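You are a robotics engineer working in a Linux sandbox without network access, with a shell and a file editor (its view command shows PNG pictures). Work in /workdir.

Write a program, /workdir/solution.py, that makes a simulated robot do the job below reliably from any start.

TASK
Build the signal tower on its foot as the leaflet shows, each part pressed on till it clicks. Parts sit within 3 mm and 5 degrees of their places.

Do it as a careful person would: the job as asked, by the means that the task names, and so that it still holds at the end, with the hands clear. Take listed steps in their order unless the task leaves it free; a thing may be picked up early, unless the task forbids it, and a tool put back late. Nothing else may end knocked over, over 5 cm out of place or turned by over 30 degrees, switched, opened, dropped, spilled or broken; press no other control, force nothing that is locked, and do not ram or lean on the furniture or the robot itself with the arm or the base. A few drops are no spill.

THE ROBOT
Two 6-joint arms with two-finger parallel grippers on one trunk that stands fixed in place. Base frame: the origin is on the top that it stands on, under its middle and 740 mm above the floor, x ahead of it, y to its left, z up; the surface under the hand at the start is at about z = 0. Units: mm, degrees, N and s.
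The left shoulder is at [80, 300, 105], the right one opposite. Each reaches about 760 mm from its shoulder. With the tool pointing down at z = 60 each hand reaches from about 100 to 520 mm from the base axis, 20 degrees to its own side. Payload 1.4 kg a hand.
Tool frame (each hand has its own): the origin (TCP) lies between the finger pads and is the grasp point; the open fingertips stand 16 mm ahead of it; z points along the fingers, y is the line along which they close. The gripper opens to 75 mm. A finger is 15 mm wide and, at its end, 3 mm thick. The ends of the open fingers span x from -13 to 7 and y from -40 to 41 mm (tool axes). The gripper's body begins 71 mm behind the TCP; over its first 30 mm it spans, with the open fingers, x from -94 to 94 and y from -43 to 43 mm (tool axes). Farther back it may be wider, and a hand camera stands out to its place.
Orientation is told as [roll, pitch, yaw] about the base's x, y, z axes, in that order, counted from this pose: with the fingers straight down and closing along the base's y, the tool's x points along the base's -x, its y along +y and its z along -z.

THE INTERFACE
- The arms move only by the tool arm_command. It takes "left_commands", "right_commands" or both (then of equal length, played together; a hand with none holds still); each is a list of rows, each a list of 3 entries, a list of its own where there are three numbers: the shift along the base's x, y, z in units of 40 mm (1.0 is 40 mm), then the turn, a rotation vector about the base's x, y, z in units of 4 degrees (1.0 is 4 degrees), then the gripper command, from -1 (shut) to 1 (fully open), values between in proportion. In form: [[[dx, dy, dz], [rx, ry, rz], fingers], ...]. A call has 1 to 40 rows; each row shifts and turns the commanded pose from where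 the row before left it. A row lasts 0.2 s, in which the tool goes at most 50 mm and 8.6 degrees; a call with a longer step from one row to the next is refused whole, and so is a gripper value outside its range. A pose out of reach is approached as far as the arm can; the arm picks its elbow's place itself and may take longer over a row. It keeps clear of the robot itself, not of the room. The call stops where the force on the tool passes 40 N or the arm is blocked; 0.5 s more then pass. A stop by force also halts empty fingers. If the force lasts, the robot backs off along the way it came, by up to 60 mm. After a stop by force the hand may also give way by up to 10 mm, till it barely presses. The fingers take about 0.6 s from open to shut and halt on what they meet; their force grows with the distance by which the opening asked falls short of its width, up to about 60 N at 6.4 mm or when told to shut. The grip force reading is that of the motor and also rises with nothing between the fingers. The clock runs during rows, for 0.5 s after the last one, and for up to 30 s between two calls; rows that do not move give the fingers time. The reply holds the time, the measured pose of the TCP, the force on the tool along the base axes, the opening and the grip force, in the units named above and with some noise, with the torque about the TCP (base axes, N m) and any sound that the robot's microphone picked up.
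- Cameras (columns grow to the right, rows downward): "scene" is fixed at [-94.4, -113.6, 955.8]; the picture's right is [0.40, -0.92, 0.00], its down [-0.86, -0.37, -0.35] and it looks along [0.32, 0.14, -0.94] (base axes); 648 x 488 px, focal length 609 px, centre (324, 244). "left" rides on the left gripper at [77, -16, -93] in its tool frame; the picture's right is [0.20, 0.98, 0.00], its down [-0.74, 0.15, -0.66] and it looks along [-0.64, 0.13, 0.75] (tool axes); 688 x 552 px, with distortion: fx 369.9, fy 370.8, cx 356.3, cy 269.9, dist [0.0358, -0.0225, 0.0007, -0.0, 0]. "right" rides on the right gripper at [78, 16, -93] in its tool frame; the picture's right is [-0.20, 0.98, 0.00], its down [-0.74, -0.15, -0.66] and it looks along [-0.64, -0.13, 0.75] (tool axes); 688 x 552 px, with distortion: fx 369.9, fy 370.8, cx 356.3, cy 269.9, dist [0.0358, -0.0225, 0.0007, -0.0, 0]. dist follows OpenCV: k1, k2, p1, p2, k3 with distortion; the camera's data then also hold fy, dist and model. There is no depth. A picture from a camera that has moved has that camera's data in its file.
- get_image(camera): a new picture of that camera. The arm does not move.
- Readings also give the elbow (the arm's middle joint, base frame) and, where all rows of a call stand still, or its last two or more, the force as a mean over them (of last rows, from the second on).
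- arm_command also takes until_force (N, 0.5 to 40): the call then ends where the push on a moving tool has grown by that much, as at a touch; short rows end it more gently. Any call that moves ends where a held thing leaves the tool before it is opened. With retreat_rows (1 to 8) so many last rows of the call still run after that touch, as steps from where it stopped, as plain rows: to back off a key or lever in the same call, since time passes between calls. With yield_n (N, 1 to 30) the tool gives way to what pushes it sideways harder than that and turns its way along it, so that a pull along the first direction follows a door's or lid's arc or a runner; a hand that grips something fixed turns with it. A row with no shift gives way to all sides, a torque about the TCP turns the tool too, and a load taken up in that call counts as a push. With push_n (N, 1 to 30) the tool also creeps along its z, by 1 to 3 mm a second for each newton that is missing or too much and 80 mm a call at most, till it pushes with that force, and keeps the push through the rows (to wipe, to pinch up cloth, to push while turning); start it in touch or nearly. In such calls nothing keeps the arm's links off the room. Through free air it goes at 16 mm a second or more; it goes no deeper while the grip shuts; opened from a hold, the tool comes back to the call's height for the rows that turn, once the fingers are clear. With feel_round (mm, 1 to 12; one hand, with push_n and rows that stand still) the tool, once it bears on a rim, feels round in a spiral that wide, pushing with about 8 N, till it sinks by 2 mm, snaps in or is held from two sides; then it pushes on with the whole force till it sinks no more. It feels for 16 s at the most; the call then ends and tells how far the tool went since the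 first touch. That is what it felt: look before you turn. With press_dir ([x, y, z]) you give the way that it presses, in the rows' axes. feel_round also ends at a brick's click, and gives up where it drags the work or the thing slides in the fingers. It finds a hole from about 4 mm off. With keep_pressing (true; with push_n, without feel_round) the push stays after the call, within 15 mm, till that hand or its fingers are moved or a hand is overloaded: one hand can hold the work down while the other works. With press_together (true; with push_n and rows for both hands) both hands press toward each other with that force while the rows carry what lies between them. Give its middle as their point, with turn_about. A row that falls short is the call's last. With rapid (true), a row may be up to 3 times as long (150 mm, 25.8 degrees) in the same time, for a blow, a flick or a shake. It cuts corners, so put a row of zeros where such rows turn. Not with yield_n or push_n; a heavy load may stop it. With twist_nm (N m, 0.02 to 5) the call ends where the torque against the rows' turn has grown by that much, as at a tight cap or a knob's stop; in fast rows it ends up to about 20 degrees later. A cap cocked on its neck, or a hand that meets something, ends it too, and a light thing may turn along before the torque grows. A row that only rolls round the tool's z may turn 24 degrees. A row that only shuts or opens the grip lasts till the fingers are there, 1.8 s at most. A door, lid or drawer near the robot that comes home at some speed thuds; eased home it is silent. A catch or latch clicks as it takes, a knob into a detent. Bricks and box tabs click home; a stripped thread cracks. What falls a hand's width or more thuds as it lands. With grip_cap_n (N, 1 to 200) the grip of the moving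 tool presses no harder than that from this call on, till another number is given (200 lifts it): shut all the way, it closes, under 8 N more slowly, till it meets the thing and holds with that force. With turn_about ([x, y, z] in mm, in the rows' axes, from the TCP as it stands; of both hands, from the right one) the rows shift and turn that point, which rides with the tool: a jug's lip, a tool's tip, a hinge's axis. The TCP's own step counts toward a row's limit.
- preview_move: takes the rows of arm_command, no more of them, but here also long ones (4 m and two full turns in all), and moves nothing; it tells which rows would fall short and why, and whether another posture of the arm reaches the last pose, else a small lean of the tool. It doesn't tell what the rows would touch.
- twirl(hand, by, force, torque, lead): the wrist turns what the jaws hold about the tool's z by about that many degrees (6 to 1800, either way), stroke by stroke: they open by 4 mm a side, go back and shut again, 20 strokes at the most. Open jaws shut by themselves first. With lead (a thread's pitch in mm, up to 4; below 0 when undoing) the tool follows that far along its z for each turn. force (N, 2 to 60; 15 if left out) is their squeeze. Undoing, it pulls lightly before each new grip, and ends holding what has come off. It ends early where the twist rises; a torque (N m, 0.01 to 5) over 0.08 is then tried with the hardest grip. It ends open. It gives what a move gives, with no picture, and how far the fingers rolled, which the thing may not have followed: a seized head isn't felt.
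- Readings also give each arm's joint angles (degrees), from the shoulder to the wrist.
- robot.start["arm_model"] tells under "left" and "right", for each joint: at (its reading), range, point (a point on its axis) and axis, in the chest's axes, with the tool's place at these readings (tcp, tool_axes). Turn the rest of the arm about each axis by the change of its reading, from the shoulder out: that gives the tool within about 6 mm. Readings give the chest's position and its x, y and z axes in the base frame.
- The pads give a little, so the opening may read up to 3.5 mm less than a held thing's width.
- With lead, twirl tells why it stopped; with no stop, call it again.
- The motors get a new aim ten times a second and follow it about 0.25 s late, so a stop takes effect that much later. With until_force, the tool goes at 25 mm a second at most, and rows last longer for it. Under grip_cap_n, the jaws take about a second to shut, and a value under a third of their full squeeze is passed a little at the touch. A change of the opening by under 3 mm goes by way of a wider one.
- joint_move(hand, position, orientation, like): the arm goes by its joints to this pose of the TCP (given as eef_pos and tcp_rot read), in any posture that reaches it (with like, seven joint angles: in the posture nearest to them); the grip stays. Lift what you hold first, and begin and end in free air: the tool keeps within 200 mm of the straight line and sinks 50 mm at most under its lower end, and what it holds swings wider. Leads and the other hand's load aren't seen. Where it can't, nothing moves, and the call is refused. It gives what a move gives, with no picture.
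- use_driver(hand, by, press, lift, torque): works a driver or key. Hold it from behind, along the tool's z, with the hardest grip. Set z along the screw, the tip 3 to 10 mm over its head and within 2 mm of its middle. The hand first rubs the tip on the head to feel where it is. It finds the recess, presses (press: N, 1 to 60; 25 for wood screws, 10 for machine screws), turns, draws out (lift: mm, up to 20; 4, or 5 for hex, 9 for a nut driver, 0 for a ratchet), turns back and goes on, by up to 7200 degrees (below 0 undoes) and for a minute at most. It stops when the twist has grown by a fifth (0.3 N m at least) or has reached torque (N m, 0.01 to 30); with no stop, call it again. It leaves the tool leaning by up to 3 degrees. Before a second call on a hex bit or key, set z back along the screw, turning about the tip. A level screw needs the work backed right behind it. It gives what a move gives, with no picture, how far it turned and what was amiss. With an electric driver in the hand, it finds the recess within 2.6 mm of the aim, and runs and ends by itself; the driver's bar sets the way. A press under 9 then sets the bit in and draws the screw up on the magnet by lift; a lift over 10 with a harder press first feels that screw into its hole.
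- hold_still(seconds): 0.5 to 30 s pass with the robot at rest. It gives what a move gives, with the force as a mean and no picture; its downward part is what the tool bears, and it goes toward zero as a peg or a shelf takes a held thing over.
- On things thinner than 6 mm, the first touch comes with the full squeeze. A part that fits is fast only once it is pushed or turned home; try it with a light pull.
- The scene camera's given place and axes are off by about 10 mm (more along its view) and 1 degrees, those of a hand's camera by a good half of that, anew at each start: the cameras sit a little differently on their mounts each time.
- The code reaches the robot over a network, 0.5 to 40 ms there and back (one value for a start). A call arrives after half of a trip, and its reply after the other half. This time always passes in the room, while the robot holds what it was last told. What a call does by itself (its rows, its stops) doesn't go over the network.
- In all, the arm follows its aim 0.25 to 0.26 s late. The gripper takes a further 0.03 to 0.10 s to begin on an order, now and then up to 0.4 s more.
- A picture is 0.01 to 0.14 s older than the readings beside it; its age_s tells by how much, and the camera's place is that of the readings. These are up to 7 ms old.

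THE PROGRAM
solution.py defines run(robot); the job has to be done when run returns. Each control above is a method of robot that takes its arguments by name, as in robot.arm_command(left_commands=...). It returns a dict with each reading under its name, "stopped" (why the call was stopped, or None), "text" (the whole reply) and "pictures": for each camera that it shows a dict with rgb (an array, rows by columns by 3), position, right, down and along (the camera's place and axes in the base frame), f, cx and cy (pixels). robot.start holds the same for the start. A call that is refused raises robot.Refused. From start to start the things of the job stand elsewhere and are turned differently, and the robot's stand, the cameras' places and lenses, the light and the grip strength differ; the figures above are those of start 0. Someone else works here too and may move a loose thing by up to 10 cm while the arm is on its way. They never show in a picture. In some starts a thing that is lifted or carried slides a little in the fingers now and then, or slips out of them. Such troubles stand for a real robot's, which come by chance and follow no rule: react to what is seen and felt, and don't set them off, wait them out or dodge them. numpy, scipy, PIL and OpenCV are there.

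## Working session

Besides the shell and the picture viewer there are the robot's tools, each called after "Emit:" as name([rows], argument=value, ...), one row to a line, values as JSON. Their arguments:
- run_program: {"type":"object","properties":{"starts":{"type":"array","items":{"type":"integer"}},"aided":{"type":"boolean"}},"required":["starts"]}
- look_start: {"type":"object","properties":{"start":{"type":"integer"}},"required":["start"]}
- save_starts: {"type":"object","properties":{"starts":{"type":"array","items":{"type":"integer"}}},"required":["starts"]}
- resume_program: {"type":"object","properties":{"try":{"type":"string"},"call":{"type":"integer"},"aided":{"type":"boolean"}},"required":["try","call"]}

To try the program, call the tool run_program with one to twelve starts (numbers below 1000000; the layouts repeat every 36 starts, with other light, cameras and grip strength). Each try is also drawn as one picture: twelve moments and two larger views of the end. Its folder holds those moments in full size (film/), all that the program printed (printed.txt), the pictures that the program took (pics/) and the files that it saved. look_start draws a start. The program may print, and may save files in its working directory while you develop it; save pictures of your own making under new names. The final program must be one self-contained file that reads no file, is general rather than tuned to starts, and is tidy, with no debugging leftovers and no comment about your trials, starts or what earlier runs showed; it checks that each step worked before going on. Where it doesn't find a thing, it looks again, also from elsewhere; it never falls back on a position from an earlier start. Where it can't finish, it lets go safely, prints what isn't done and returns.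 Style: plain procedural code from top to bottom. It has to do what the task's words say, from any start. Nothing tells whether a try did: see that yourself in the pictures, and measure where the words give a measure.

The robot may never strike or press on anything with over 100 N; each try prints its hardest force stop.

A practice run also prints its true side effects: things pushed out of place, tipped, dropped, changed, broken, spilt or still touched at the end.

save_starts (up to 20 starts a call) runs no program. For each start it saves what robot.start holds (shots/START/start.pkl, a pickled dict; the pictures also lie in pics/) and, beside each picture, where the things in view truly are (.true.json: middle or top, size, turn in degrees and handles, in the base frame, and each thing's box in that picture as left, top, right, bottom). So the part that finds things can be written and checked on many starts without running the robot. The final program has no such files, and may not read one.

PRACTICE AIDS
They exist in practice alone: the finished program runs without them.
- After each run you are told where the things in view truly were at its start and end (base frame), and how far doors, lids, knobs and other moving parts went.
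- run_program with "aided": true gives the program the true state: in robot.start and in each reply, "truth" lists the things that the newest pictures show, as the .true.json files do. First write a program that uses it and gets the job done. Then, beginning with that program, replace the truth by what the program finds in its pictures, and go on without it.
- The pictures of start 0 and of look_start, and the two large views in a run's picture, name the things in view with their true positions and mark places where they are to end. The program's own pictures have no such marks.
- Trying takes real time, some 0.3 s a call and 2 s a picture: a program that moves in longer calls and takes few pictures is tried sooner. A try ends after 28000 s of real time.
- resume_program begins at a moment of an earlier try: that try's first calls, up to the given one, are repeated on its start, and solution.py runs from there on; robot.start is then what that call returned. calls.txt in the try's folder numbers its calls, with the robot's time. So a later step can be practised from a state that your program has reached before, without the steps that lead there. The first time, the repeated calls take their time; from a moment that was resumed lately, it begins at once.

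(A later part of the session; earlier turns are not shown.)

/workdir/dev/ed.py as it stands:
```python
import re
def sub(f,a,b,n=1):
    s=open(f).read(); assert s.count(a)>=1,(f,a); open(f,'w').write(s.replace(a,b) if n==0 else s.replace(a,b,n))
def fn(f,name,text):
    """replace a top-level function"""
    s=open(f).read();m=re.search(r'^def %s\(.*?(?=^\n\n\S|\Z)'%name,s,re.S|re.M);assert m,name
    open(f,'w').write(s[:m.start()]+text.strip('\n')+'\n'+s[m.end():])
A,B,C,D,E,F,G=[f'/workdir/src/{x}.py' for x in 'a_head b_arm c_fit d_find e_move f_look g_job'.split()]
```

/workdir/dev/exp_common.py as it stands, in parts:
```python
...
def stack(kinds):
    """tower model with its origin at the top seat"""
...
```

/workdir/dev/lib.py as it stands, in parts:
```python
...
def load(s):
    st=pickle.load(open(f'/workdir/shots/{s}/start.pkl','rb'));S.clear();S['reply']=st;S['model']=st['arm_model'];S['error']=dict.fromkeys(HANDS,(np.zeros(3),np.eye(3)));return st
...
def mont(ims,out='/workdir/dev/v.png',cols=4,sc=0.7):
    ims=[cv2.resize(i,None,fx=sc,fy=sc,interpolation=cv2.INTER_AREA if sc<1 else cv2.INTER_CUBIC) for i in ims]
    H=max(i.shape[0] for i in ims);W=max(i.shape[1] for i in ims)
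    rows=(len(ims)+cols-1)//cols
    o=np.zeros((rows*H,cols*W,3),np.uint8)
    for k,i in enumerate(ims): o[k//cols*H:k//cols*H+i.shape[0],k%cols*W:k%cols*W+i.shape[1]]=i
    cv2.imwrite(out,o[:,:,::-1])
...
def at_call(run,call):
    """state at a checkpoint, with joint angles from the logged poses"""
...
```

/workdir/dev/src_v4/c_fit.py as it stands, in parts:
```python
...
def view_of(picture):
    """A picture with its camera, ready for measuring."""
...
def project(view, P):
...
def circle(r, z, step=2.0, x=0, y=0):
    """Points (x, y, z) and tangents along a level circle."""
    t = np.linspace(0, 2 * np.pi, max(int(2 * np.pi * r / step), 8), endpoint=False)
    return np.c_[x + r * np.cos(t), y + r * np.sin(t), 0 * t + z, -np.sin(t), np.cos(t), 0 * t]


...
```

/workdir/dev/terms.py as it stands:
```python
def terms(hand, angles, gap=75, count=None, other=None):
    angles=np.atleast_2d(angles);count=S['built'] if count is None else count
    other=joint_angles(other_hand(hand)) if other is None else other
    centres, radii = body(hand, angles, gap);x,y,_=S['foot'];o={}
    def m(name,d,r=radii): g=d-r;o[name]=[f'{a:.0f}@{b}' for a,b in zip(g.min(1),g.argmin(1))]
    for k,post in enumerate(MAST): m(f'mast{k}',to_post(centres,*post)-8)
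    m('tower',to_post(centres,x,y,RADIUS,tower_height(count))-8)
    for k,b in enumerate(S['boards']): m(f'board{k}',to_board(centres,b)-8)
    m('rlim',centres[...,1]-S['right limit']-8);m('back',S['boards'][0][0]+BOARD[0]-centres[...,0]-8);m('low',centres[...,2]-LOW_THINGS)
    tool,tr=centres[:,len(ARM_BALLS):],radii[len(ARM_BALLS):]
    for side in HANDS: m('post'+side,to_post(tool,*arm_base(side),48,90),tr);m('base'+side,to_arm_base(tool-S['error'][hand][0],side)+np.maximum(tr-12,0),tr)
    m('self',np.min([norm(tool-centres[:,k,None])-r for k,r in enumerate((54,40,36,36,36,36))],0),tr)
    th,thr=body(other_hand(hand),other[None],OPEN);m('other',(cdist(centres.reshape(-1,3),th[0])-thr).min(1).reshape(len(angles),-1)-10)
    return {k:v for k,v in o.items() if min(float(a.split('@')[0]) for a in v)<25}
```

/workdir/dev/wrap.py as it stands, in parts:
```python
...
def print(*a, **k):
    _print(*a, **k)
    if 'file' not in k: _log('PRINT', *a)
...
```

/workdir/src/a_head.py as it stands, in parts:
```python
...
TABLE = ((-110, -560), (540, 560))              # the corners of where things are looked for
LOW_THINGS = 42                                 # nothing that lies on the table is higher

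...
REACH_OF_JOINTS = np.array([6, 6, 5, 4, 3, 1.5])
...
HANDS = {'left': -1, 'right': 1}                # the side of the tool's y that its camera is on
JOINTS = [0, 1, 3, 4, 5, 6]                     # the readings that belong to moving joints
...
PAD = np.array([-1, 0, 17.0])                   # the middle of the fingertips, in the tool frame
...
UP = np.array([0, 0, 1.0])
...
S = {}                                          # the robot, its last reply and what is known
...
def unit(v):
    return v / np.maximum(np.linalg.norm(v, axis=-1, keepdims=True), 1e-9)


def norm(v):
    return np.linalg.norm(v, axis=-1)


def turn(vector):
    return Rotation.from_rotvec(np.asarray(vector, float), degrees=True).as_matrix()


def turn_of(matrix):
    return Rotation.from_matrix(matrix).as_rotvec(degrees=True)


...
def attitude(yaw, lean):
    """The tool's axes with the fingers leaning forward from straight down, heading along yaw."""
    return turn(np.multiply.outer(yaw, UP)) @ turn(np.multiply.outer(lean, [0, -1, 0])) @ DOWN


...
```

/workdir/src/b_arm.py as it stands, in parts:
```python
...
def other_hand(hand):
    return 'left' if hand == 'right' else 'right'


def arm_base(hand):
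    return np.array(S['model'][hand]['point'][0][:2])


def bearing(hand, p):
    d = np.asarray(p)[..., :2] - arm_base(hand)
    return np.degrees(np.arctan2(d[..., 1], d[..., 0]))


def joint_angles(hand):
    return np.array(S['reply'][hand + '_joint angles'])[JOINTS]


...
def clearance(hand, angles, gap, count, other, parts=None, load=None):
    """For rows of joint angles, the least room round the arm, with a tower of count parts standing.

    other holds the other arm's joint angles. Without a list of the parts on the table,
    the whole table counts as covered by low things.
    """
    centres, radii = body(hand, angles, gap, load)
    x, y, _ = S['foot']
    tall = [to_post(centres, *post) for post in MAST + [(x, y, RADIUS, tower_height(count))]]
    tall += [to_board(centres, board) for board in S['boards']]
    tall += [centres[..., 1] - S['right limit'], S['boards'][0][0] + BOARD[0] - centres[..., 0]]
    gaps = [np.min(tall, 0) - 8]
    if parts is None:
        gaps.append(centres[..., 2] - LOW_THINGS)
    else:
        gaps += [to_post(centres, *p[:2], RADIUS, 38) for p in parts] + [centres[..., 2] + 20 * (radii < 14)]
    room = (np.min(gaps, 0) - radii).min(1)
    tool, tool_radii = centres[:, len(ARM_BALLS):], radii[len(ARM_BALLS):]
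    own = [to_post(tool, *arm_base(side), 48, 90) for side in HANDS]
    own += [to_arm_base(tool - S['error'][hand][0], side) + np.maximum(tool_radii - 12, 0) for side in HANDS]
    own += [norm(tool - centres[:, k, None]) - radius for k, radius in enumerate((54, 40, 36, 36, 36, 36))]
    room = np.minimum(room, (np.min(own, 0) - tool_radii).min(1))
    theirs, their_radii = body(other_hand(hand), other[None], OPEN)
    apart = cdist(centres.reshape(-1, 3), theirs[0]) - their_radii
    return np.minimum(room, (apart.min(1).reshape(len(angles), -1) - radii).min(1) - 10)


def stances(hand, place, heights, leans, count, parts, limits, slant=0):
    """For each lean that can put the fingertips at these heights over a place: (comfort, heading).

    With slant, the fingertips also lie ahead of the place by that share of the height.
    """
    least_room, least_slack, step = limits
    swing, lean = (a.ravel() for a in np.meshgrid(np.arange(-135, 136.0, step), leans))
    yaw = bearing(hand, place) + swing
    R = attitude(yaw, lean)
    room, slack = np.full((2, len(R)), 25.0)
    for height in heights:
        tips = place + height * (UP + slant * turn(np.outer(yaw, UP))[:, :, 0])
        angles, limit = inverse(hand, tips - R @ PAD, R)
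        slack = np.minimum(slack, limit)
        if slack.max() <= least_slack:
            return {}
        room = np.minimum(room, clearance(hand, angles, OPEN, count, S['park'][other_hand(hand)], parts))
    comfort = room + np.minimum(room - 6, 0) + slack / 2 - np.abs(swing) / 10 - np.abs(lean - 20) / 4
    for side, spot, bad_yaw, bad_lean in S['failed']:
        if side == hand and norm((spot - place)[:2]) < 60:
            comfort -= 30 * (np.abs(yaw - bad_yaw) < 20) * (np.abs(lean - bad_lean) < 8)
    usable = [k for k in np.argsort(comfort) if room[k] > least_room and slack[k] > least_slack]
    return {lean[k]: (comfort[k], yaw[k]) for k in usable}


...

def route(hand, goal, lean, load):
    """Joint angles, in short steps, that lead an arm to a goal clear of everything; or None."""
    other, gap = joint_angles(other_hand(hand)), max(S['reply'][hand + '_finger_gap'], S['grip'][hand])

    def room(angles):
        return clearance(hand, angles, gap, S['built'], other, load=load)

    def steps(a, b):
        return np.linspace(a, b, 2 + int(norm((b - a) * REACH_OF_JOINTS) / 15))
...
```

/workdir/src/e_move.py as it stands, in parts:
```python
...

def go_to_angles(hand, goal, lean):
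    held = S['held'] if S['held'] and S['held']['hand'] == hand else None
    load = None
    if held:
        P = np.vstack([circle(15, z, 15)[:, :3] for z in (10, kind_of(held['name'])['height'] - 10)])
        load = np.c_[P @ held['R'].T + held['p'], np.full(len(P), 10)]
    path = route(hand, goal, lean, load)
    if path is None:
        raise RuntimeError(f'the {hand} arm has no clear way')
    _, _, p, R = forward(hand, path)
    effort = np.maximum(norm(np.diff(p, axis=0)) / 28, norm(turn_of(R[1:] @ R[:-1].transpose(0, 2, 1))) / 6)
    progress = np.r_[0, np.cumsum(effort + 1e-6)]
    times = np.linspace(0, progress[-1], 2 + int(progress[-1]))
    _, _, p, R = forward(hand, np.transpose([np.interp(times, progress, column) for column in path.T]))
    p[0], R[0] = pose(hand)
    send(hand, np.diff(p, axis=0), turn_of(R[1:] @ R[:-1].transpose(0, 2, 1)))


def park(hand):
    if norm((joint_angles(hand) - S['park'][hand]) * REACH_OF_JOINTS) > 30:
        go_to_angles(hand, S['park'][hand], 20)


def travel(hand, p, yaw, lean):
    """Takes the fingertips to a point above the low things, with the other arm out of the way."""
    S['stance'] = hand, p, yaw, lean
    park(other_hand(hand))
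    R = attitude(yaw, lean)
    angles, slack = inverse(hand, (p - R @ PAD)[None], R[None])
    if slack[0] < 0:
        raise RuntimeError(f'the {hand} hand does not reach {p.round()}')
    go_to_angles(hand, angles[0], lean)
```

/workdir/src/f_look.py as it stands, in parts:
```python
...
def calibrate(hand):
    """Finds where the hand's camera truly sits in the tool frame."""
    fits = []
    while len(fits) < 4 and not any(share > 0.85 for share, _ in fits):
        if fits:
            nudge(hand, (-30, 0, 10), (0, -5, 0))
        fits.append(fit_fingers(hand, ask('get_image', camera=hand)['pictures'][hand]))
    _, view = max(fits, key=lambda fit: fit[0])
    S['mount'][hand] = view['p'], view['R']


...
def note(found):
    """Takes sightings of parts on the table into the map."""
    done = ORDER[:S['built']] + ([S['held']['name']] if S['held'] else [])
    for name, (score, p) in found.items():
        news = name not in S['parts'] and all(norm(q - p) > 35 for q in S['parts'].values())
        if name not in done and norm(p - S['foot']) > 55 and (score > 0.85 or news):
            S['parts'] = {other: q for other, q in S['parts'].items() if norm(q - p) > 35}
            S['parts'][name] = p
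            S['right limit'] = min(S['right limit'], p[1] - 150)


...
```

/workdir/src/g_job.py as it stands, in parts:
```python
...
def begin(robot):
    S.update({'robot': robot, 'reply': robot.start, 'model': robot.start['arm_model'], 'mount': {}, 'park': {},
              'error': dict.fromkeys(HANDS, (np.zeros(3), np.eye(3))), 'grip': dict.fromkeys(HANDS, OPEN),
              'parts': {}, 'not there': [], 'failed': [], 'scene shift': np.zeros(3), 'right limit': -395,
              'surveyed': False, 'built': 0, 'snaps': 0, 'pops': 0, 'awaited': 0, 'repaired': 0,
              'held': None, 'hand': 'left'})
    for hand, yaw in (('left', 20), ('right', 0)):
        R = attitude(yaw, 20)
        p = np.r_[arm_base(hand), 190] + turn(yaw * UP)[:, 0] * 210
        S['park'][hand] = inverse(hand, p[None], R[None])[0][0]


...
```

```bash
cd /workdir; export W=200; dev/lg 042_start202 256 282 'locate'; echo; dev/lg 042_start200 305 326 'locate'; grep -l "slipped\|left the tool" runs/*/log.txt runs/*/printed.txt 2>/dev/null; cat dev/slides.py; python3 dev/slides.py 042
```

```text
[256]    mv r 4 [0.0,0.0,12.0] > [282.9,-127.4,239.8] [-0.5,-26.2,38.3] F [-2.3,-1.2,-3.0] g 0.0
[256] STEP built 8 snaps 8 pops 1
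[256] SEARCH ['white cap']
[257]    pic scene
[257] PICK right white cap -25.5 35
[257] TRAVEL right [300.3,-19.0,68.0] -25.5 35
[257] PARK left
[258]    mv r 20 [5.0,110.9,-155.5] > [286.9,-16.3,84.6] [0.4,-34.6,-25.3] F [0.8,1.7,0.6] g 75.0
[259]    pic right
[259]   see_part white cap [299.4,-20.9,0.0] err [2.8,2.1,-3.2] bend [0.6,-0.6,-0.1]
[260]    mv r 3 [0.1,-2.1,-41.0] > [286.8,-18.1,43.6] [0.7,-34.7,-25.7] F [-0.2,-0.2,1.5] g 75.0
[261]    pic right
[261]   see_part white cap [299.2,-20.6,0.0] err [2.8,2.1,-2.6] bend [0.6,-0.5,-0.1]
[262]    mv r 2 [-0.0,-0.1,-18.0] > [287.4,-18.5,27.1] [0.8,-34.7,-25.8] F [-0.6,0.1,1.6] g 75.0
[263]    pic right
[263]   see_part white cap [300.0,-20.5,0.0] err [2.8,2.1,-2.1] bend [0.5,-0.7,-0.0]
[263] GRASP right white cap [300.0,-20.5,0.0]
[264]    mv r 1 [0.2,0.4,-7.0] > [287.2,-18.4,20.0] [0.2,-34.5,-25.6] F [-0.8,0.0,0.4] g 75.0
[265]    mv r 3 [0.0,0.0,0.0] > [287.6,-17.6,19.8] [0.7,-34.5,-25.8] F [0.7,2.6,3.4] g 48.4
[266]    mv r 5 [0.0,0.0,68.0] > [286.9,-18.1,83.9] [0.1,-34.4,-25.3] F [0.3,0.1,-1.6] g 48.4
[267]    pic right
[267]   held [1.3,-0.4,20.1] [-32.8,0.1]
[267] STEP built 8 snaps 8 pops 1
[267] MOUNT right 37.9
[267] TRAVEL right [286.8,-123.4,238.5] 37.9 34.9
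[267] PARK left
[268]    mv r 22 [-11.3,-113.9,170.1] > [261.5,26.4,176.6] [2.4,-25.8,28.7] F [0.0,0.7,1.6] g 0.0 heard: thud stopped in row 12 (right hand): the held thing left the tool; the commanded pose is now th
[268] PRINT [268] heard: thud stopped in row 12 (right hand): the held thing left the tool; the commanded pose is now the measured one
[268] PRINT the white cap slipped out of the fingers
[268] BACK_OFF
[269]    mv r 3 [0.0,0.0,0.0] > [261.6,25.9,175.4] [2.3,-25.7,28.7] F [0.0,-1.1,0.1] g 74.8
[270]    mv r 6 [0.0,0.0,50.0] > [262.2,26.1,225.6] [2.4,-25.9,28.7] F [-0.8,-2.2,-2.7] g 74.8
[270] STEP built 8 snaps 8 pops 1
[270] SEARCH ['white cap']
[271]    pic scene
[271] TRAVEL left [200.0,160.0,125.0] -45.0 10
[271] PARK right
[272]    mv r 15 [7.8,-326.1,-35.6] > [271.2,-300.3,189.5] [-0.2,-20.1,-0.1] F [1.4,0.1,1.2] g 74.8
[273]    mv l 12 [-56.6,-207.3,-48.9] > [201.2,165.5,141.2] [-1.1,-7.0,-44.9] F [-0.6,0.6,0.8] g 74.8
[274]    pic scene
[275]    pic left
[275] PICK right white cap 53.7 25
[275] TRAVEL right [292.7,17.4,68.0] 53.7 25
[275] PARK left
[276]    mv l 12 [56.1,206.3,48.8] > [255.8,370.9,188.9] [0.1,-20.1,20.5] F [0.0,0.1,-0.7] g 74.8
[277]    mv r 18 [14.1,309.0,-104.3] > [284.1,9.4,87.5] [0.6,-24.0,53.5] F [-0.1,-0.2,1.7] g 74.8
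[278]    pic right
[278]   see_part white cap [292.8,14.8,0.0] err [2.8,2.1,-4.3] bend [0.5,0.7,-0.0]
[279]    mv r 3 [1.1,-3.2,-41.3] > [285.3,6.1,45.1] [0.2,-25.7,53.8] F [1.2,1.9,-0.5] g 74.8
[280]    pic right
[280]   see_part white cap [292.0,15.2,0.0] err [2.8,2.1,-4.4] bend [0.4,1.1,0.0]
[281]    mv r 2 [-0.9,0.4,-16.9] > [284.9,4.5,27.5] [0.4,-26.1,53.6] F [0.4,0.5,0.8] g 74.8
[282]    pic right
[282]   see_part white cap [292.4,15.6,0.0] err [2.8,2.1,-4.2] bend [0.3,1.2,0.1]
[282] GRASP right white cap [292.4,15.6,0.0]

[305]    pic scene
[305] PICK right white cap 35.7 35
[305] TRAVEL right [176.0,-42.8,68.0] 35.7 35
[305] PARK left
[306]    mv r 12 [-112.1,-14.3,-157.4] > [169.4,-41.1,83.6] [0.5,-34.3,35.7] F [1.0,2.7,0.0] g 74.9
[307]    pic right
[307]   see_part white cap [170.4,-41.1,0.0] err [-3.1,-8.4,-4.9] bend [0.7,0.2,-0.4]
[308]    mv r 3 [-4.4,2.2,-38.4] > [165.4,-38.3,45.5] [0.9,-35.0,35.6] F [0.3,-0.9,1.9] g 74.9
[309]    pic right
[309]   see_part white cap [169.9,-40.2,0.0] err [-3.1,-8.4,-4.9] bend [0.8,0.2,-0.4]
[310]    mv r 2 [-0.9,0.3,-17.6] > [164.6,-39.5,28.5] [1.0,-35.4,35.3] F [0.9,-2.2,0.1] g 74.9
[311]    pic right
[311]   see_part white cap [169.7,-39.6,0.0] err [-3.1,-8.4,-4.7] bend [0.7,0.3,-0.3]
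[311] GRASP right white cap [169.7,-39.6,0.0]
[312]    mv r 1 [-0.3,2.1,-5.8] > [164.7,-37.2,22.8] [0.9,-35.1,35.1] F [1.3,-0.5,2.2] g 74.9
[313]    mv r 3 [0.0,0.0,0.0] > [165.2,-36.0,22.8] [0.9,-35.2,34.8] F [-0.1,-1.5,-0.1] g 48.6
[314]    mv r 5 [0.0,0.0,68.0] > [165.2,-35.8,90.6] [1.2,-35.3,34.7] F [0.1,-1.5,-0.5] g 0.0 stopped in row 5 (right hand): the held thing left the tool; the commanded pose is now the measured one
[314] PRINT [314] stopped in row 5 (right hand): the held thing left the tool; the commanded pose is now the measured one
[314] PRINT the white cap slipped out of the fingers
[314] BACK_OFF
[315]    mv r 3 [0.0,0.0,0.0] > [164.8,-35.7,90.7] [1.2,-35.3,34.8] F [0.5,0.0,0.9] g 74.9
[316]    mv r 6 [0.0,0.0,50.0] > [164.6,-36.5,140.7] [1.2,-35.3,34.9] F [-0.2,0.1,-3.0] g 74.9
[316] STEP built 8 snaps 9 pops 2
[316] SEARCH ['white cap']
[317]    pic scene
[317] TRAVEL right [200.0,-160.0,125.0] 45.0 10
[317] PARK left
[318]    mv r 5 [35.8,-117.9,5.5] > [201.5,-153.5,144.0] [0.5,-10.5,44.2] F [-0.4,0.0,-1.9] g 74.9
[319]    pic scene
[320]    pic right
[320] PICK right white cap 67.4 35
[320] TRAVEL right [166.2,-44.6,68.0] 67.4 35
[320] PARK left
[321]    mv r 9 [-36.2,107.5,-58.0] > [164.2,-48.8,88.9] [0.7,-34.7,67.2] F [1.1,-0.2,1.2] g 74.9
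[322]    pic right
[322]   see_part white cap [167.9,-38.7,0.0] err [-3.1,-8.4,-4.8] bend [0.3,1.3,-0.0]
[323]    mv r 1 [2.8,8.7,0.0] > [166.9,-39.4,88.5] [0.5,-36.4,67.5] F [0.1,-1.2,0.7] g 74.9
[324]    mv r 3 [0.1,-0.7,-43.3] > [167.8,-39.2,45.3] [0.6,-36.4,67.3] F [0.0,0.1,1.4] g 74.9
[325]    pic right
[325]   see_part white cap [169.3,-38.9,0.0] err [-3.1,-8.4,-5.5] bend [0.2,1.7,-0.0]
[326]    mv r 2 [0.6,-1.1,-16.8] > [167.4,-39.4,26.8] [0.3,-36.4,67.4] F [-0.2,-2.2,0.4] g 74.9
runs/042_start200/log.txt
runs/042_start202/log.txt
runs/042_start200/printed.txt
runs/042_start202/printed.txt
import re,glob,sys,numpy as np
for d in sorted(sum((glob.glob(f'runs/{a}*') for a in sys.argv[1:]),[])):
    last=None;out=[]
    for ln in open(d+'/log.txt'):
        if 'GRASP' in ln: last=None
        m=re.match(r'\[(\d+)\]\s+held (\S+) (\S+)',ln)
        if m:
            x=np.array(eval(m[2])+eval(m[3]))
            if last is not None and (np.linalg.norm(x[:3]-last[:3])>1.3 or np.linalg.norm(x[3:]-last[3:])>2): out.append(f'{m[1]}:{(x-last).round(1).tolist()}')
            last=x
        if 'slipped' in ln or 'thud' in ln: out.append(ln[:60])
    print(d,*out)
runs/042_start148 47:[0.7, 0.0, 4.5, 2.3, 0.2]
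runs/042_start156
runs/042_start162
runs/042_start180
runs/042_start200 [314] PRINT the white cap slipped out of the fingers

runs/042_start202 [268]    mv r 22 [-11.3,-113.9,170.1] > [261.5,26.4,176.6] [ [268] PRINT [268] heard: thud stopped in row 12 (right hand) [268] PRINT the white cap slipped out of the fingers

runs/042_start203
runs/042_start204
runs/042_start205
runs/042_start206 48:[0.4, -0.1, 3.5, 2.8, 0.4] 112:[2.0, -0.1, 5.4, 0.4, 0.3]
runs/042_start214
runs/042_start215 258:[4.0, -1.8, -4.0, -1.1, -4.9]
```

```bash
cd /workdir; cp -r src dev/src_v5; python3 - <<'E'
exec(open('dev/ed.py').read())
fn(B,'forward','''
def forward(hand, angles):
    """Joint points, joint axes, TCP and tool axes for rows of joint angles."""
    model = S['model'][hand]
    offset, bend = S['error'][hand]
    R, shift = np.tile(np.eye(3), (len(angles), 1, 1)), np.array(S['reply']['chest position'])
    points, axes = [], []
    for angle, j in zip(angles.T, JOINTS):
        axis = unit(np.array(model['axis'][j]))
        points.append(R @ model['point'][j] + shift)
        axes.append(R @ axis)
        R = R @ turn(np.outer(angle - model['at'][j], axis))
        shift = points[-1] - R @ model['point'][j]
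    points = np.stack(points, 1) + np.outer((0, 0, 0.5, 1, 1, 1), offset)
    return points, np.stack(axes, 1), R @ model['tcp'] + shift + offset, R @ np.transpose(model['tool_axes']) @ bend
''')
fn(B,'inverse','''
def slack_of(hand, angles):
    """How far each row of joint angles stays from the joints' limits."""
    low, high = np.array(S['model'][hand]['range'])[JOINTS].T
    return np.minimum(angles - low - [0, 0, 15, 0, 15, 0], high - angles).min(1)


def inverse(hand, p, R):
    """Joint angles for rows of poses, and their slack."""
    angles = np.tile([0, 25, 75, 60, 90, 0.0], (len(p), 1))
    angles[:, 0] = bearing(hand, p) * S['model'][hand]['axis'][0][2]
    for _ in range(16):
        points, axes, p_now, R_now = forward(hand, angles)
        error = np.c_[p - p_now, 3.5 * turn_of(R @ R_now.transpose(0, 2, 1))]
        J = np.concatenate([np.cross(axes, p_now[:, None] - points) * np.pi / 180, 3.5 * axes], 2)
        step = np.linalg.solve(J @ J.transpose(0, 2, 1) + 0.03 * np.eye(6), J @ error[..., None])[..., 0]
        angles += step / np.maximum(np.abs(step).max(1, keepdims=True) / 25, 1)
    return angles, np.where(norm(error) < 1, slack_of(hand, angles), -99)
''')
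E
cat > dev/t61.py <<'E'
exec(open('/workdir/dev/lib.py').read());exec(open('/workdir/dev/terms.py').read())
at_call('042_start162',15);h='right'
R=attitude(165,-20);g=inverse(h,(np.array([-15.1,-169.7,68])-R@PAD)[None],R[None])[0][0]
print(terms(h,np.linspace(joint_angles(h),g,14)))
# best room for each base angle, over other joints
rng=np.random.default_rng(0);o=joint_angles('left')
for b in range(40,140,10):
    A=np.c_[np.full(6000,b),rng.uniform([-40,60,20,40,-90],[40,160,85,140,90],(6000,5))]
    r=clearance(h,A,75,0,o);k=r.argmax();p,R=forward(h,A[k:k+1])[2:]
    print(b,r.max().round(),(r>4).mean().round(3),A[k].round(),p.round(),terms(h,A[k]))
E
python3 dev/t61.py
```

```text
{'mast0': ['215@0', '211@0', '207@0', '204@0', '194@55', '156@53', '112@65', '73@65', '48@65', '39@65', '27@64', '14@52', '25@64', '57@56'], 'mast1': ['228@2', '225@0', '221@0', '218@0', '187@70', '148@80', '101@85', '55@85', '19@85', '7@84', '-8@82', '-20@81', '14@81', '48@66'], 'mast2': ['204@7', '215@6', '224@6', '227@0', '214@70', '179@75', '135@85', '89@85', '48@85', '17@15', '-27@15', '-43@15', '-14@15', '22@81'], 'rlim': ['15@66', '25@7', '16@7', '10@7', '7@7', '7@7', '9@7', '14@7', '20@7', '26@7', '33@7', '39@7', '45@7', '48@7'], 'low': ['23@0', '23@0', '23@0', '23@0', '23@0', '23@0', '23@0', '23@0', '23@0', '23@0', '23@0', '23@0', '23@0', '23@0']}
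40 23.0 0.248 [40. 11. 87. 23. 42. 56.] [[308.  88. 286.]] {'low': ['23@0']}
50 23.0 0.27 [ 50.   4.  69.  24. 129.  64.] [[429.   9. 445.]] {'low': ['23@0']}
60 23.0 0.283 [ 60.  15.  80.  83. 139.  45.] [[311. -91. 184.]] {'low': ['23@0']}
70 23.0 0.28 [ 70.  -7.  66.  42. 118.  81.] [[238.  53. 490.]] {'rlim': ['24@7'], 'low': ['23@0']}
80 23.0 0.234 [ 80.  34.  68.  60.  52. -82.] [[ 81. 179. 106.]] {'low': ['23@0']}
90 23.0 0.135 [ 90.  -7.  84.  59. 117. -58.] [[171.  30. 310.]] {'low': ['23@0']}
100 23.0 0.053 [100.  -3.  66.  50.  49.  78.] [[-137.    9.  457.]] {'low': ['23@0']}
110 23.0 0.035 [110.   3.  61.  48. 119.  53.] [[-38. 117. 412.]] {'low': ['23@0']}
120 23.0 0.042 [120.  -1.  64.  27.  53. -28.] [[-223.   16.  490.]] {'low': ['23@0']}
130 23.0 0.114 [130.   6.  62.  45. 106. -56.] [[-163.   84.  400.]] {'low': ['23@0']}
```

```bash
cd /workdir; python3 - <<'E'
exec(open('dev/ed.py').read())
fn(B,'route','''
def waypoints(hand, ends, count):
    """Joint angles for a route to go through: its ends, ways out of these, and poses strewn round the arm's base."""
    _, _, p, R = forward(hand, ends)
    ways_out = [(x, y, z) for x, y in ((0, 0), (70, 0), (-70, 0), (0, 70), (0, -70)) for z in (12, 60)]
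    exits, exit_slack = inverse(hand, (p[:, None] + ways_out).reshape(-1, 3), R.repeat(len(ways_out), 0))
    limits = np.transpose([(-75, 150), (120, 420), (85, 275), (-50, 50), (-20, 35)])
    yaw, far, high, swing, lean = np.random.default_rng(count).uniform(*limits, (count, 5)).T
    R = attitude(HANDS[hand] * yaw + swing, lean)
    tips = np.c_[arm_base(hand) + far[:, None] * turn(np.outer(HANDS[hand] * yaw, UP))[:, :2, 0], high]
    strewn, slack = inverse(hand, tips - R @ PAD, R)
    return np.vstack([ends, exits[exit_slack > 2]]), strewn[slack > 4]


def route(hand, goal, load):
    """Joint angles, in short steps, that lead an arm to a goal with as much room as can be had; or None."""
    other, gap = joint_angles(other_hand(hand)), max(S['reply'][hand + '_finger_gap'], S['grip'][hand])

    def room(angles):
        return clearance(hand, angles, gap, S['built'], other, load=load)

    ends = np.array([joint_angles(hand), goal])
    room_at_ends = room(ends)
    for margin, count, hop in ((20, 400, 9000), (12, 400, 9000), (4, 400, 9000), (4, 3000, 200), (-3, 3000, 200)):
        near, strewn = waypoints(hand, ends, count)
        nodes = np.vstack([near, strewn[room(strewn) > margin]])
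        apart = cdist(nodes * REACH_OF_JOINTS, nodes * REACH_OF_JOINTS)
        cost = 40 + apart + apart ** 2 / hop
        for _ in range(400):
            length, previous = dijkstra(cost, indices=1, return_predecessors=True)
            if np.isinf(length[0]):
                break
            path, node = [ends[:1]], 0
            while node != 1:
                leg = np.linspace(nodes[node], nodes[previous[node]], 2 + int(apart[node, previous[node]] / 15))
                from_ends = cdist(leg * REACH_OF_JOINTS, ends * REACH_OF_JOINTS)
                if (room(leg) < np.minimum(margin, (room_at_ends - 2 + 0.1 * from_ends).min(1))).any():
                    cost[node, previous[node]] = cost[previous[node], node] = np.inf
                    break
                path, node = path + [leg[1:]], previous[node]
            else:
                return np.vstack(path)
    return None
''')
sub(E,"def go_to_angles(hand, goal, lean):","def go_to_angles(hand, goal):")
sub(E,"route(hand, goal, lean, load)","route(hand, goal, load)")
sub(E,"go_to_angles(hand, S['park'][hand], 20)","go_to_angles(hand, S['park'][hand])")
sub(E,"go_to_angles(hand, angles[0], lean)","go_to_angles(hand, angles[0])")
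E
cat > dev/t54.py <<'E'
exec(open('/workdir/dev/lib.py').read())
for run,call,h,g in [('039_start146',305,'right',([287.7,-192.7,106.0],-83.9,-53)),('039_start164',318,'right',None),('039_start126',366,'right',([213.5,-67.8,94.0],-53.6,-53)),('039_start177',312,'right',None),
   ('039_start126',74,'right',([-23.2,-169.3,68.0],32.5,25)),('042_start162',15,'right',([-15.1,-169.7,68],165,-20)),('042_start162',15,'right',([-15.1,-169.7,68],195,-20)),('042_start162',15,'right',([-15.1,-169.7,68],165,-10)),
   ('042_start204',118,'right',None),('042_start204',134,'right',None)]:
    at_call(run,call)
    if g:
        R=attitude(*g[1:]);goal=inverse(h,(np.array(g[0])-R@PAD)[None],R[None])[0][0]
    else: goal=S['park'][h]
    t=time.time();path=route(h,goal,None);o=joint_angles(other_hand(h))
    print(run,call,None if path is None else (len(path),np.sort(clearance(h,path,75,S['built'],o))[[0,len(path)//3]].round()),'%.1fs'%(time.time()-t),clearance(h,np.array([joint_angles(h),goal]),75,S['built'],o).round(),joint_angles(h).round(),goal.round())
    if path is not None and call==15: print(forward(h,path[::6])[2].round().astype(int).tolist())
E
python3 dev/t54.py
```

```text
039_start146 305 (44, array([13., 23.])) 0.2s [13. 23.] [36. -5. 79. 81. 87.  1.] [-13.   5. 126.  68.  39.  64.]
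039_start164 318 (27, array([ 9., 23.])) 0.1s [11. 23.] [50. -0. 79. 65. 89.  1.] [  0. -20. 106.  74.  90.   0.]
039_start126 366 (42, array([12., 23.])) 0.3s [12. 23.] [ 67. -13.  89.  65.  90.  -0.] [ 22.   9. 120.  66.  41.  68.]
039_start177 312 (36, array([10., 23.])) 0.1s [10. 17.] [58. -4. 81. 70. 88.  0.] [  0. -20. 106.  74.  90.   0.]
039_start126 74 (59, array([ 6., 16.])) 5.0s [23. 20.] [  0. -20. 106.  74.  90.   1.] [137. -21. 132.  76. 116. 106.]
042_start162 15 None 17.1s [15. 22.] [  1. -20. 106.  74.  90.  -0.] [136.  -1. 120.  77.  98. -28.]
042_start162 15 None 17.5s [15. 23.] [  1. -20. 106.  74.  90.  -0.] [146.  -9. 127.  74. 103. -48.]
042_start162 15 None 17.9s [15. 18.] [  1. -20. 106.  74.  90.  -0.] [132. -10. 124.  73.  94. -33.]
042_start204 118 (46, array([ 3., 23.])) 0.1s [12.  3.] [ 75.  44.  52.  49.  59. -44.] [  0. -20. 106.  74.  90.   0.]
042_start204 134 (56, array([-3., 23.])) 0.1s [17. -3.] [ 74.  64.  17.  74.  52. -63.] [  0. -20. 106.  74.  90.   0.]
```

```bash
cd /workdir; python3 - <<'E'
exec(open('/workdir/dev/lib.py').read())
ims=[]
for s in range(36):
    st=load(s);pic=st['pictures']['scene'];v=view_of(pic);im=np.ascontiguousarray(pic['rgb'])
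    for y in (-400,-500,-600,-700):
        uv=project(v,np.array([[x,y,0] for x in range(-200,700,25)]))
        for u in uv: cv2.circle(im,(int(u[0]),int(u[1])),2,(255,0,255) if y==-400 else (0,255,255),-1)
    im=im[:,330:].copy();cv2.putText(im,str(s),(5,30),0,1,(255,255,0),2);ims.append(im)
mont(ims,cols=9,sc=0.58)
E
```

```text
(no output)
```

View /workdir/dev/v.png

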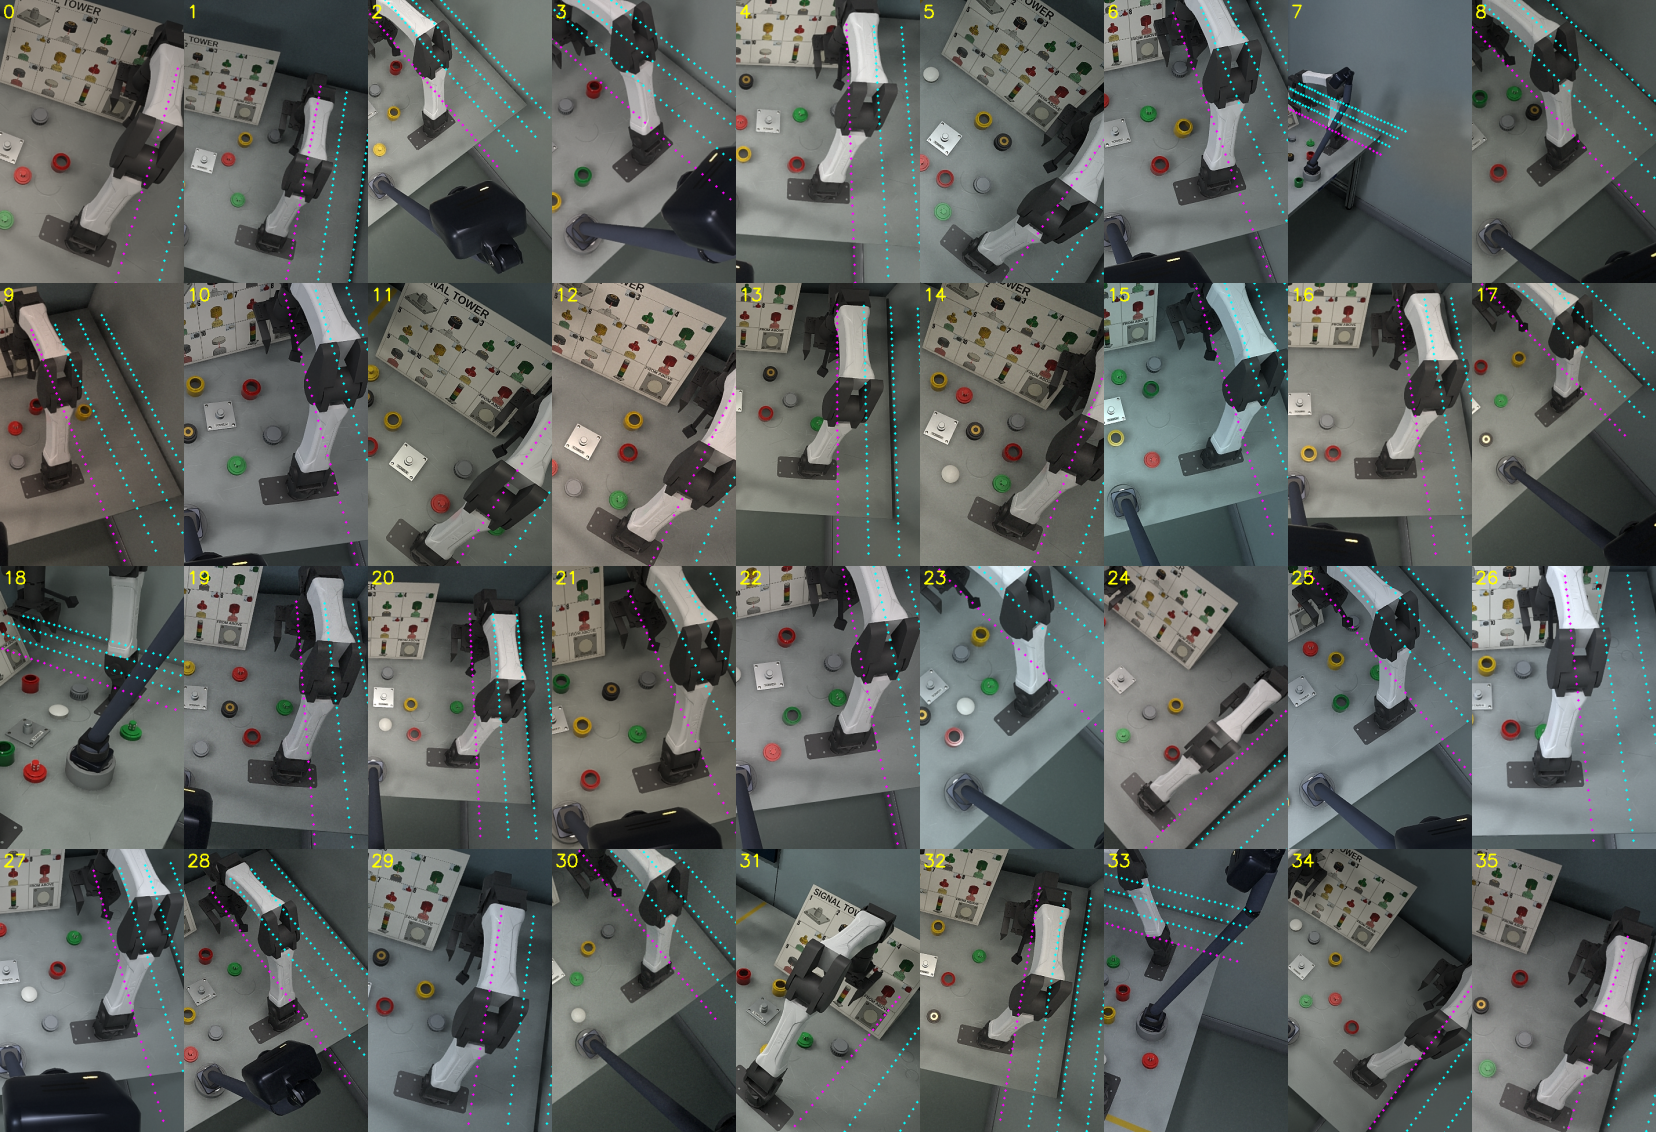

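```bash
cd /workdir; python3 - <<'E'
exec(open('dev/ed.py').read())
sub(A,"LOW_THINGS = 42 ","SIDE_WALL = 515                                 # the room between the foot and the bench's right wall\nLOW_THINGS = 42 ")
sub(B,"centres[..., 1] - S['right limit'],","centres[..., 1] - y + SIDE_WALL,")
sub(F,"            S['right limit'] = min(S['right limit'], p[1] - 150)\n","")
sub(G," 'right limit': -395,","")
sub('dev/terms.py',"centres[...,1]-S['right limit']-8","centres[...,1]-y+SIDE_WALL-8")
sub(B,"""    comfort = room + np.minimum(room - 6, 0) + slack / 2 - np.abs(swing) / 10 - np.abs(lean - 20) / 4
    for side, spot, bad_yaw, bad_lean in S['failed']:
        if side == hand and norm((spot - place)[:2]) < 60:
            comfort -= 30 * (np.abs(yaw - bad_yaw) < 20) * (np.abs(lean - bad_lean) < 8)
    usable = [k for k in np.argsort(comfort) if room[k] > least_room and slack[k] > least_slack]
""","""    failures = sum(((np.abs(yaw - bad_yaw) < 20) & (np.abs(lean - bad_lean) < 8)
                    for side, spot, bad_yaw, bad_lean in S['failed'] if side == hand and norm((spot - place)[:2]) < 60), 0 * lean)
    stretch = max(norm(place[:2] - arm_base(hand)) - 470, 0)
    comfort = (room + np.minimum(room - 6, 0) + slack / 2 - np.abs(swing) / 10 - np.abs(lean - 20) / 4
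               - stretch / 6 - 30 * failures)
    usable = [k for k in np.argsort(comfort) if room[k] > least_room and slack[k] > least_slack and failures[k] < 2]
""")
E
python3 dev/t54.py; (python3 dev/tplan.py 0 > dev/p0.txt & python3 dev/tplan.py 1 > dev/p1.txt; wait); sort -n dev/p0.txt dev/p1.txt
```

```text
039_start146 305 (44, array([13., 23.])) 0.3s [13. 23.] [36. -5. 79. 81. 87.  1.] [-13.   5. 126.  68.  39.  64.]
039_start164 318 (27, array([ 9., 23.])) 0.1s [11. 23.] [50. -0. 79. 65. 89.  1.] [  0. -20. 106.  74.  90.   0.]
039_start126 366 (40, array([12., 23.])) 0.3s [12. 23.] [ 67. -13.  89.  65.  90.  -0.] [ 22.   9. 120.  66.  41.  68.]
039_start177 312 (29, array([10., 23.])) 0.1s [10. 23.] [58. -4. 81. 70. 88.  0.] [  0. -20. 106.  74.  90.   0.]
039_start126 74 (59, array([22., 23.])) 0.1s [23. 23.] [  0. -20. 106.  74.  90.   1.] [137. -21. 132.  76. 116. 106.]
042_start162 15 (70, array([22., 23.])) 1.9s [23. 22.] [  1. -20. 106.  74.  90.  -0.] [136.  -1. 120.  77.  98. -28.]
[[275, -310, 186], [256, -256, 184], [226, -212, 182], [186, -178, 180], [141, -157, 177], [93, -150, 174], [47, -155, 171], [5, -172, 168], [-30, -200, 165], [-35, -200, 145], [-28, -186, 119], [-22, -174, 95]]
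042_start162 15 (67, array([23., 23.])) 1.1s [23. 23.] [  1. -20. 106.  74.  90.  -0.] [146.  -9. 127.  74. 103. -48.]
[[275, -310, 186], [260, -259, 178], [234, -217, 169], [200, -183, 161], [160, -160, 153], [117, -148, 144], [75, -147, 136], [35, -157, 127], [1, -175, 119], [-27, -200, 110], [-26, -195, 96], [-20, -171, 84]]
042_start162 15 (66, array([22., 23.])) 1.6s [23. 22.] [  1. -20. 106.  74.  90.  -0.] [132. -10. 124.  73.  94. -33.]
[[275, -310, 186], [256, -256, 184], [226, -212, 182], [186, -178, 180], [141, -157, 177], [93, -150, 174], [47, -155, 171], [5, -172, 168], [-30, -200, 165], [-34, -197, 141], [-25, -180, 109]]
042_start204 118 (46, array([12., 23.])) 0.1s [12. 23.] [ 75.  44.  52.  49.  59. -44.] [  0. -20. 106.  74.  90.   0.]
042_start204 134 (56, array([17., 23.])) 0.1s [17. 23.] [ 74.  64.  17.  74.  52. -63.] [  0. -20. 106.  74.  90.   0.]
0 [1r40/13 [34,-101]>[300,-280]] l20/53 r20/58 l20/58 l30/40 l20/57 r30/45 r20/50 r25/49 r35/48 9s
1 l10/42 r20/55 l20/61 r20/55 r20/59 r30/40 l35/52 r30/48 r35/46 8s
2 r20/48 r10/45 r20/60 r20/49 r25/39 r20/47 r20/53 r35/39 l35/43 8s
3 [3l0/22 [195,292]>[360,40]] l20/53 r10/53 l20/59 l20/53 l30/39 r20/47 r30/54 r30/49 r30/49 9s
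4 [6r-10/3 [136,-223]>[400,-200]] r20/52 r20/57 r20/61 r20/55 r20/59 l30/44 r20/53 r20/49 l35/43 9s
5 r20/50 l20/57 l20/58 r20/54 r20/56 l35/35 r30/51 r30/45 l35/50 8s
6 l20/53 r20/60 r20/61 l20/53 r20/54 r20/41 l35/43 r30/49 r30/46 8s
7 r20/49 r10/46 l35/31 l20/54 l30/51 l25/49 r20/50 r30/49 l30/46 8s
8 r20/41 r20/60 r20/61 l25/49 l30/53 r20/38 r20/49 r20/46 r25/48 8s
9 r20/51 r20/60 l25/55 l25/46 r20/58 r25/46 r20/53 l35/9 r25/50 8s
10 r20/52 r20/55 l25/55 r20/55 r10/41 r25/46 r35/45 r20/25 r25/50 8s
11 r20/52 r20/57 r20/61 l25/50 l30/52 r10/15 l35/53 r25/46 r30/44 8s
12 l10/32 r-10/-15 l20/45 l20/53 r20/58 r30/28 r25/49 r20/42 l35/50 8s
13 r20/53 r10/50 l20/61 l20/55 l25/42 l25/49 r30/50 r30/48 r35/49 8s
14 l20/52 r-10/-11 r35/22 r20/55 l25/57 r20/46 r20/50 r30/49 l30/47 8s
15 r20/53 r20/58 r20/60 r20/50 l30/29 l20/48 l30/54 r30/49 r35/11 8s
16 r35/8 r20/60 l20/61 l20/55 r30/37 l25/44 l30/52 r30/46 l35/50 8s
17 r20/41 r20/57 r20/60 l20/55 r25/56 l25/50 r30/54 l35/45 l35/47 8s
18 [7r-10/8 [162,-249]>[240,-300]] l20/49 r10/31 r20/46 l20/53 l20/53 l25/45 r20/54 r20/44 r30/43 10s
19 r20/52 r20/56 r20/60 r20/37 l20/57 r25/51 l35/28 r35/44 l35/46 8s
20 [7l20/36 [377,-41]>[280,180]] l20/53 r20/57 l20/61 l10/21 r25/56 l25/44 r20/48 l25/47 r35/47 9s
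21 r20/53 r10/29 r20/51 l20/52 r35/52 l25/50 r30/50 r30/49 r35/50 8s
22 [1r0/11 [187,-315]>[180,0]] l20/51 r20/60 r10/48 l25/45 r20/55 r30/44 r20/46 r20/47 l35/41 8s
23 [1r-10/5 [169,-258]>[400,-300]] l20/51 r20/60 r20/61 r25/48 r20/52 r20/48 r20/51 r20/47 r25/45 8s
24 [8l-20/9 [153,398]>[140,120]] l20/50 l20/60 l20/60 r35/15 r25/54 l20/51 r25/45 l30/49 r35/48 9s
25 [3l40/11 [30,104]>[180,-20]] r20/53 r10/50 r10/33 r20/55 r20/57 r20/51 r20/53 r20/49 l35/34 8s
26 [1r-20/5 [170,-306]>[240,-300]] r20/53 r20/55 r20/61 l30/36 r10/27 r20/48 l35/29 r20/49 r25/50 8s
27 r20/53 r20/60 l20/61 l20/53 r30/47 r25/47 r20/51 l35/47 r35/47 7s
28 r20/53 r20/58 l25/51 l25/48 l30/53 r35/28 r20/53 r20/46 r25/50 7s
29 r20/53 l20/60 r20/45 l20/53 r25/59 l25/47 r35/52 r25/46 l35/50 7s
30 l20/53 r20/60 l20/57 l20/55 r25/57 l25/50 r35/32 r30/46 r35/42 8s
31 r20/53 r20/56 r20/57 r10/20 r10/36 l30/45 r20/52 r20/49 l35/41 7s
32 r20/49 r20/60 r20/53 l20/55 r25/52 l20/39 r30/51 l35/44 l35/49 7s
33 l20/53 r20/53 r10/41 l20/52 l25/43 l30/40 r25/51 r35/45 r35/46 8s
34 [3l-20/13 [174,337]>[340,-100]] l10/39 l20/49 l20/43 r20/52 r25/54 l20/50 l35/48 l25/43 l25/49 8s
35 [3l-20/10 [173,326]>[240,220]] r20/53 l20/58 l30/45 l20/52 l30/40 l20/51 r30/51 r35/43 l35/50 8s
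```

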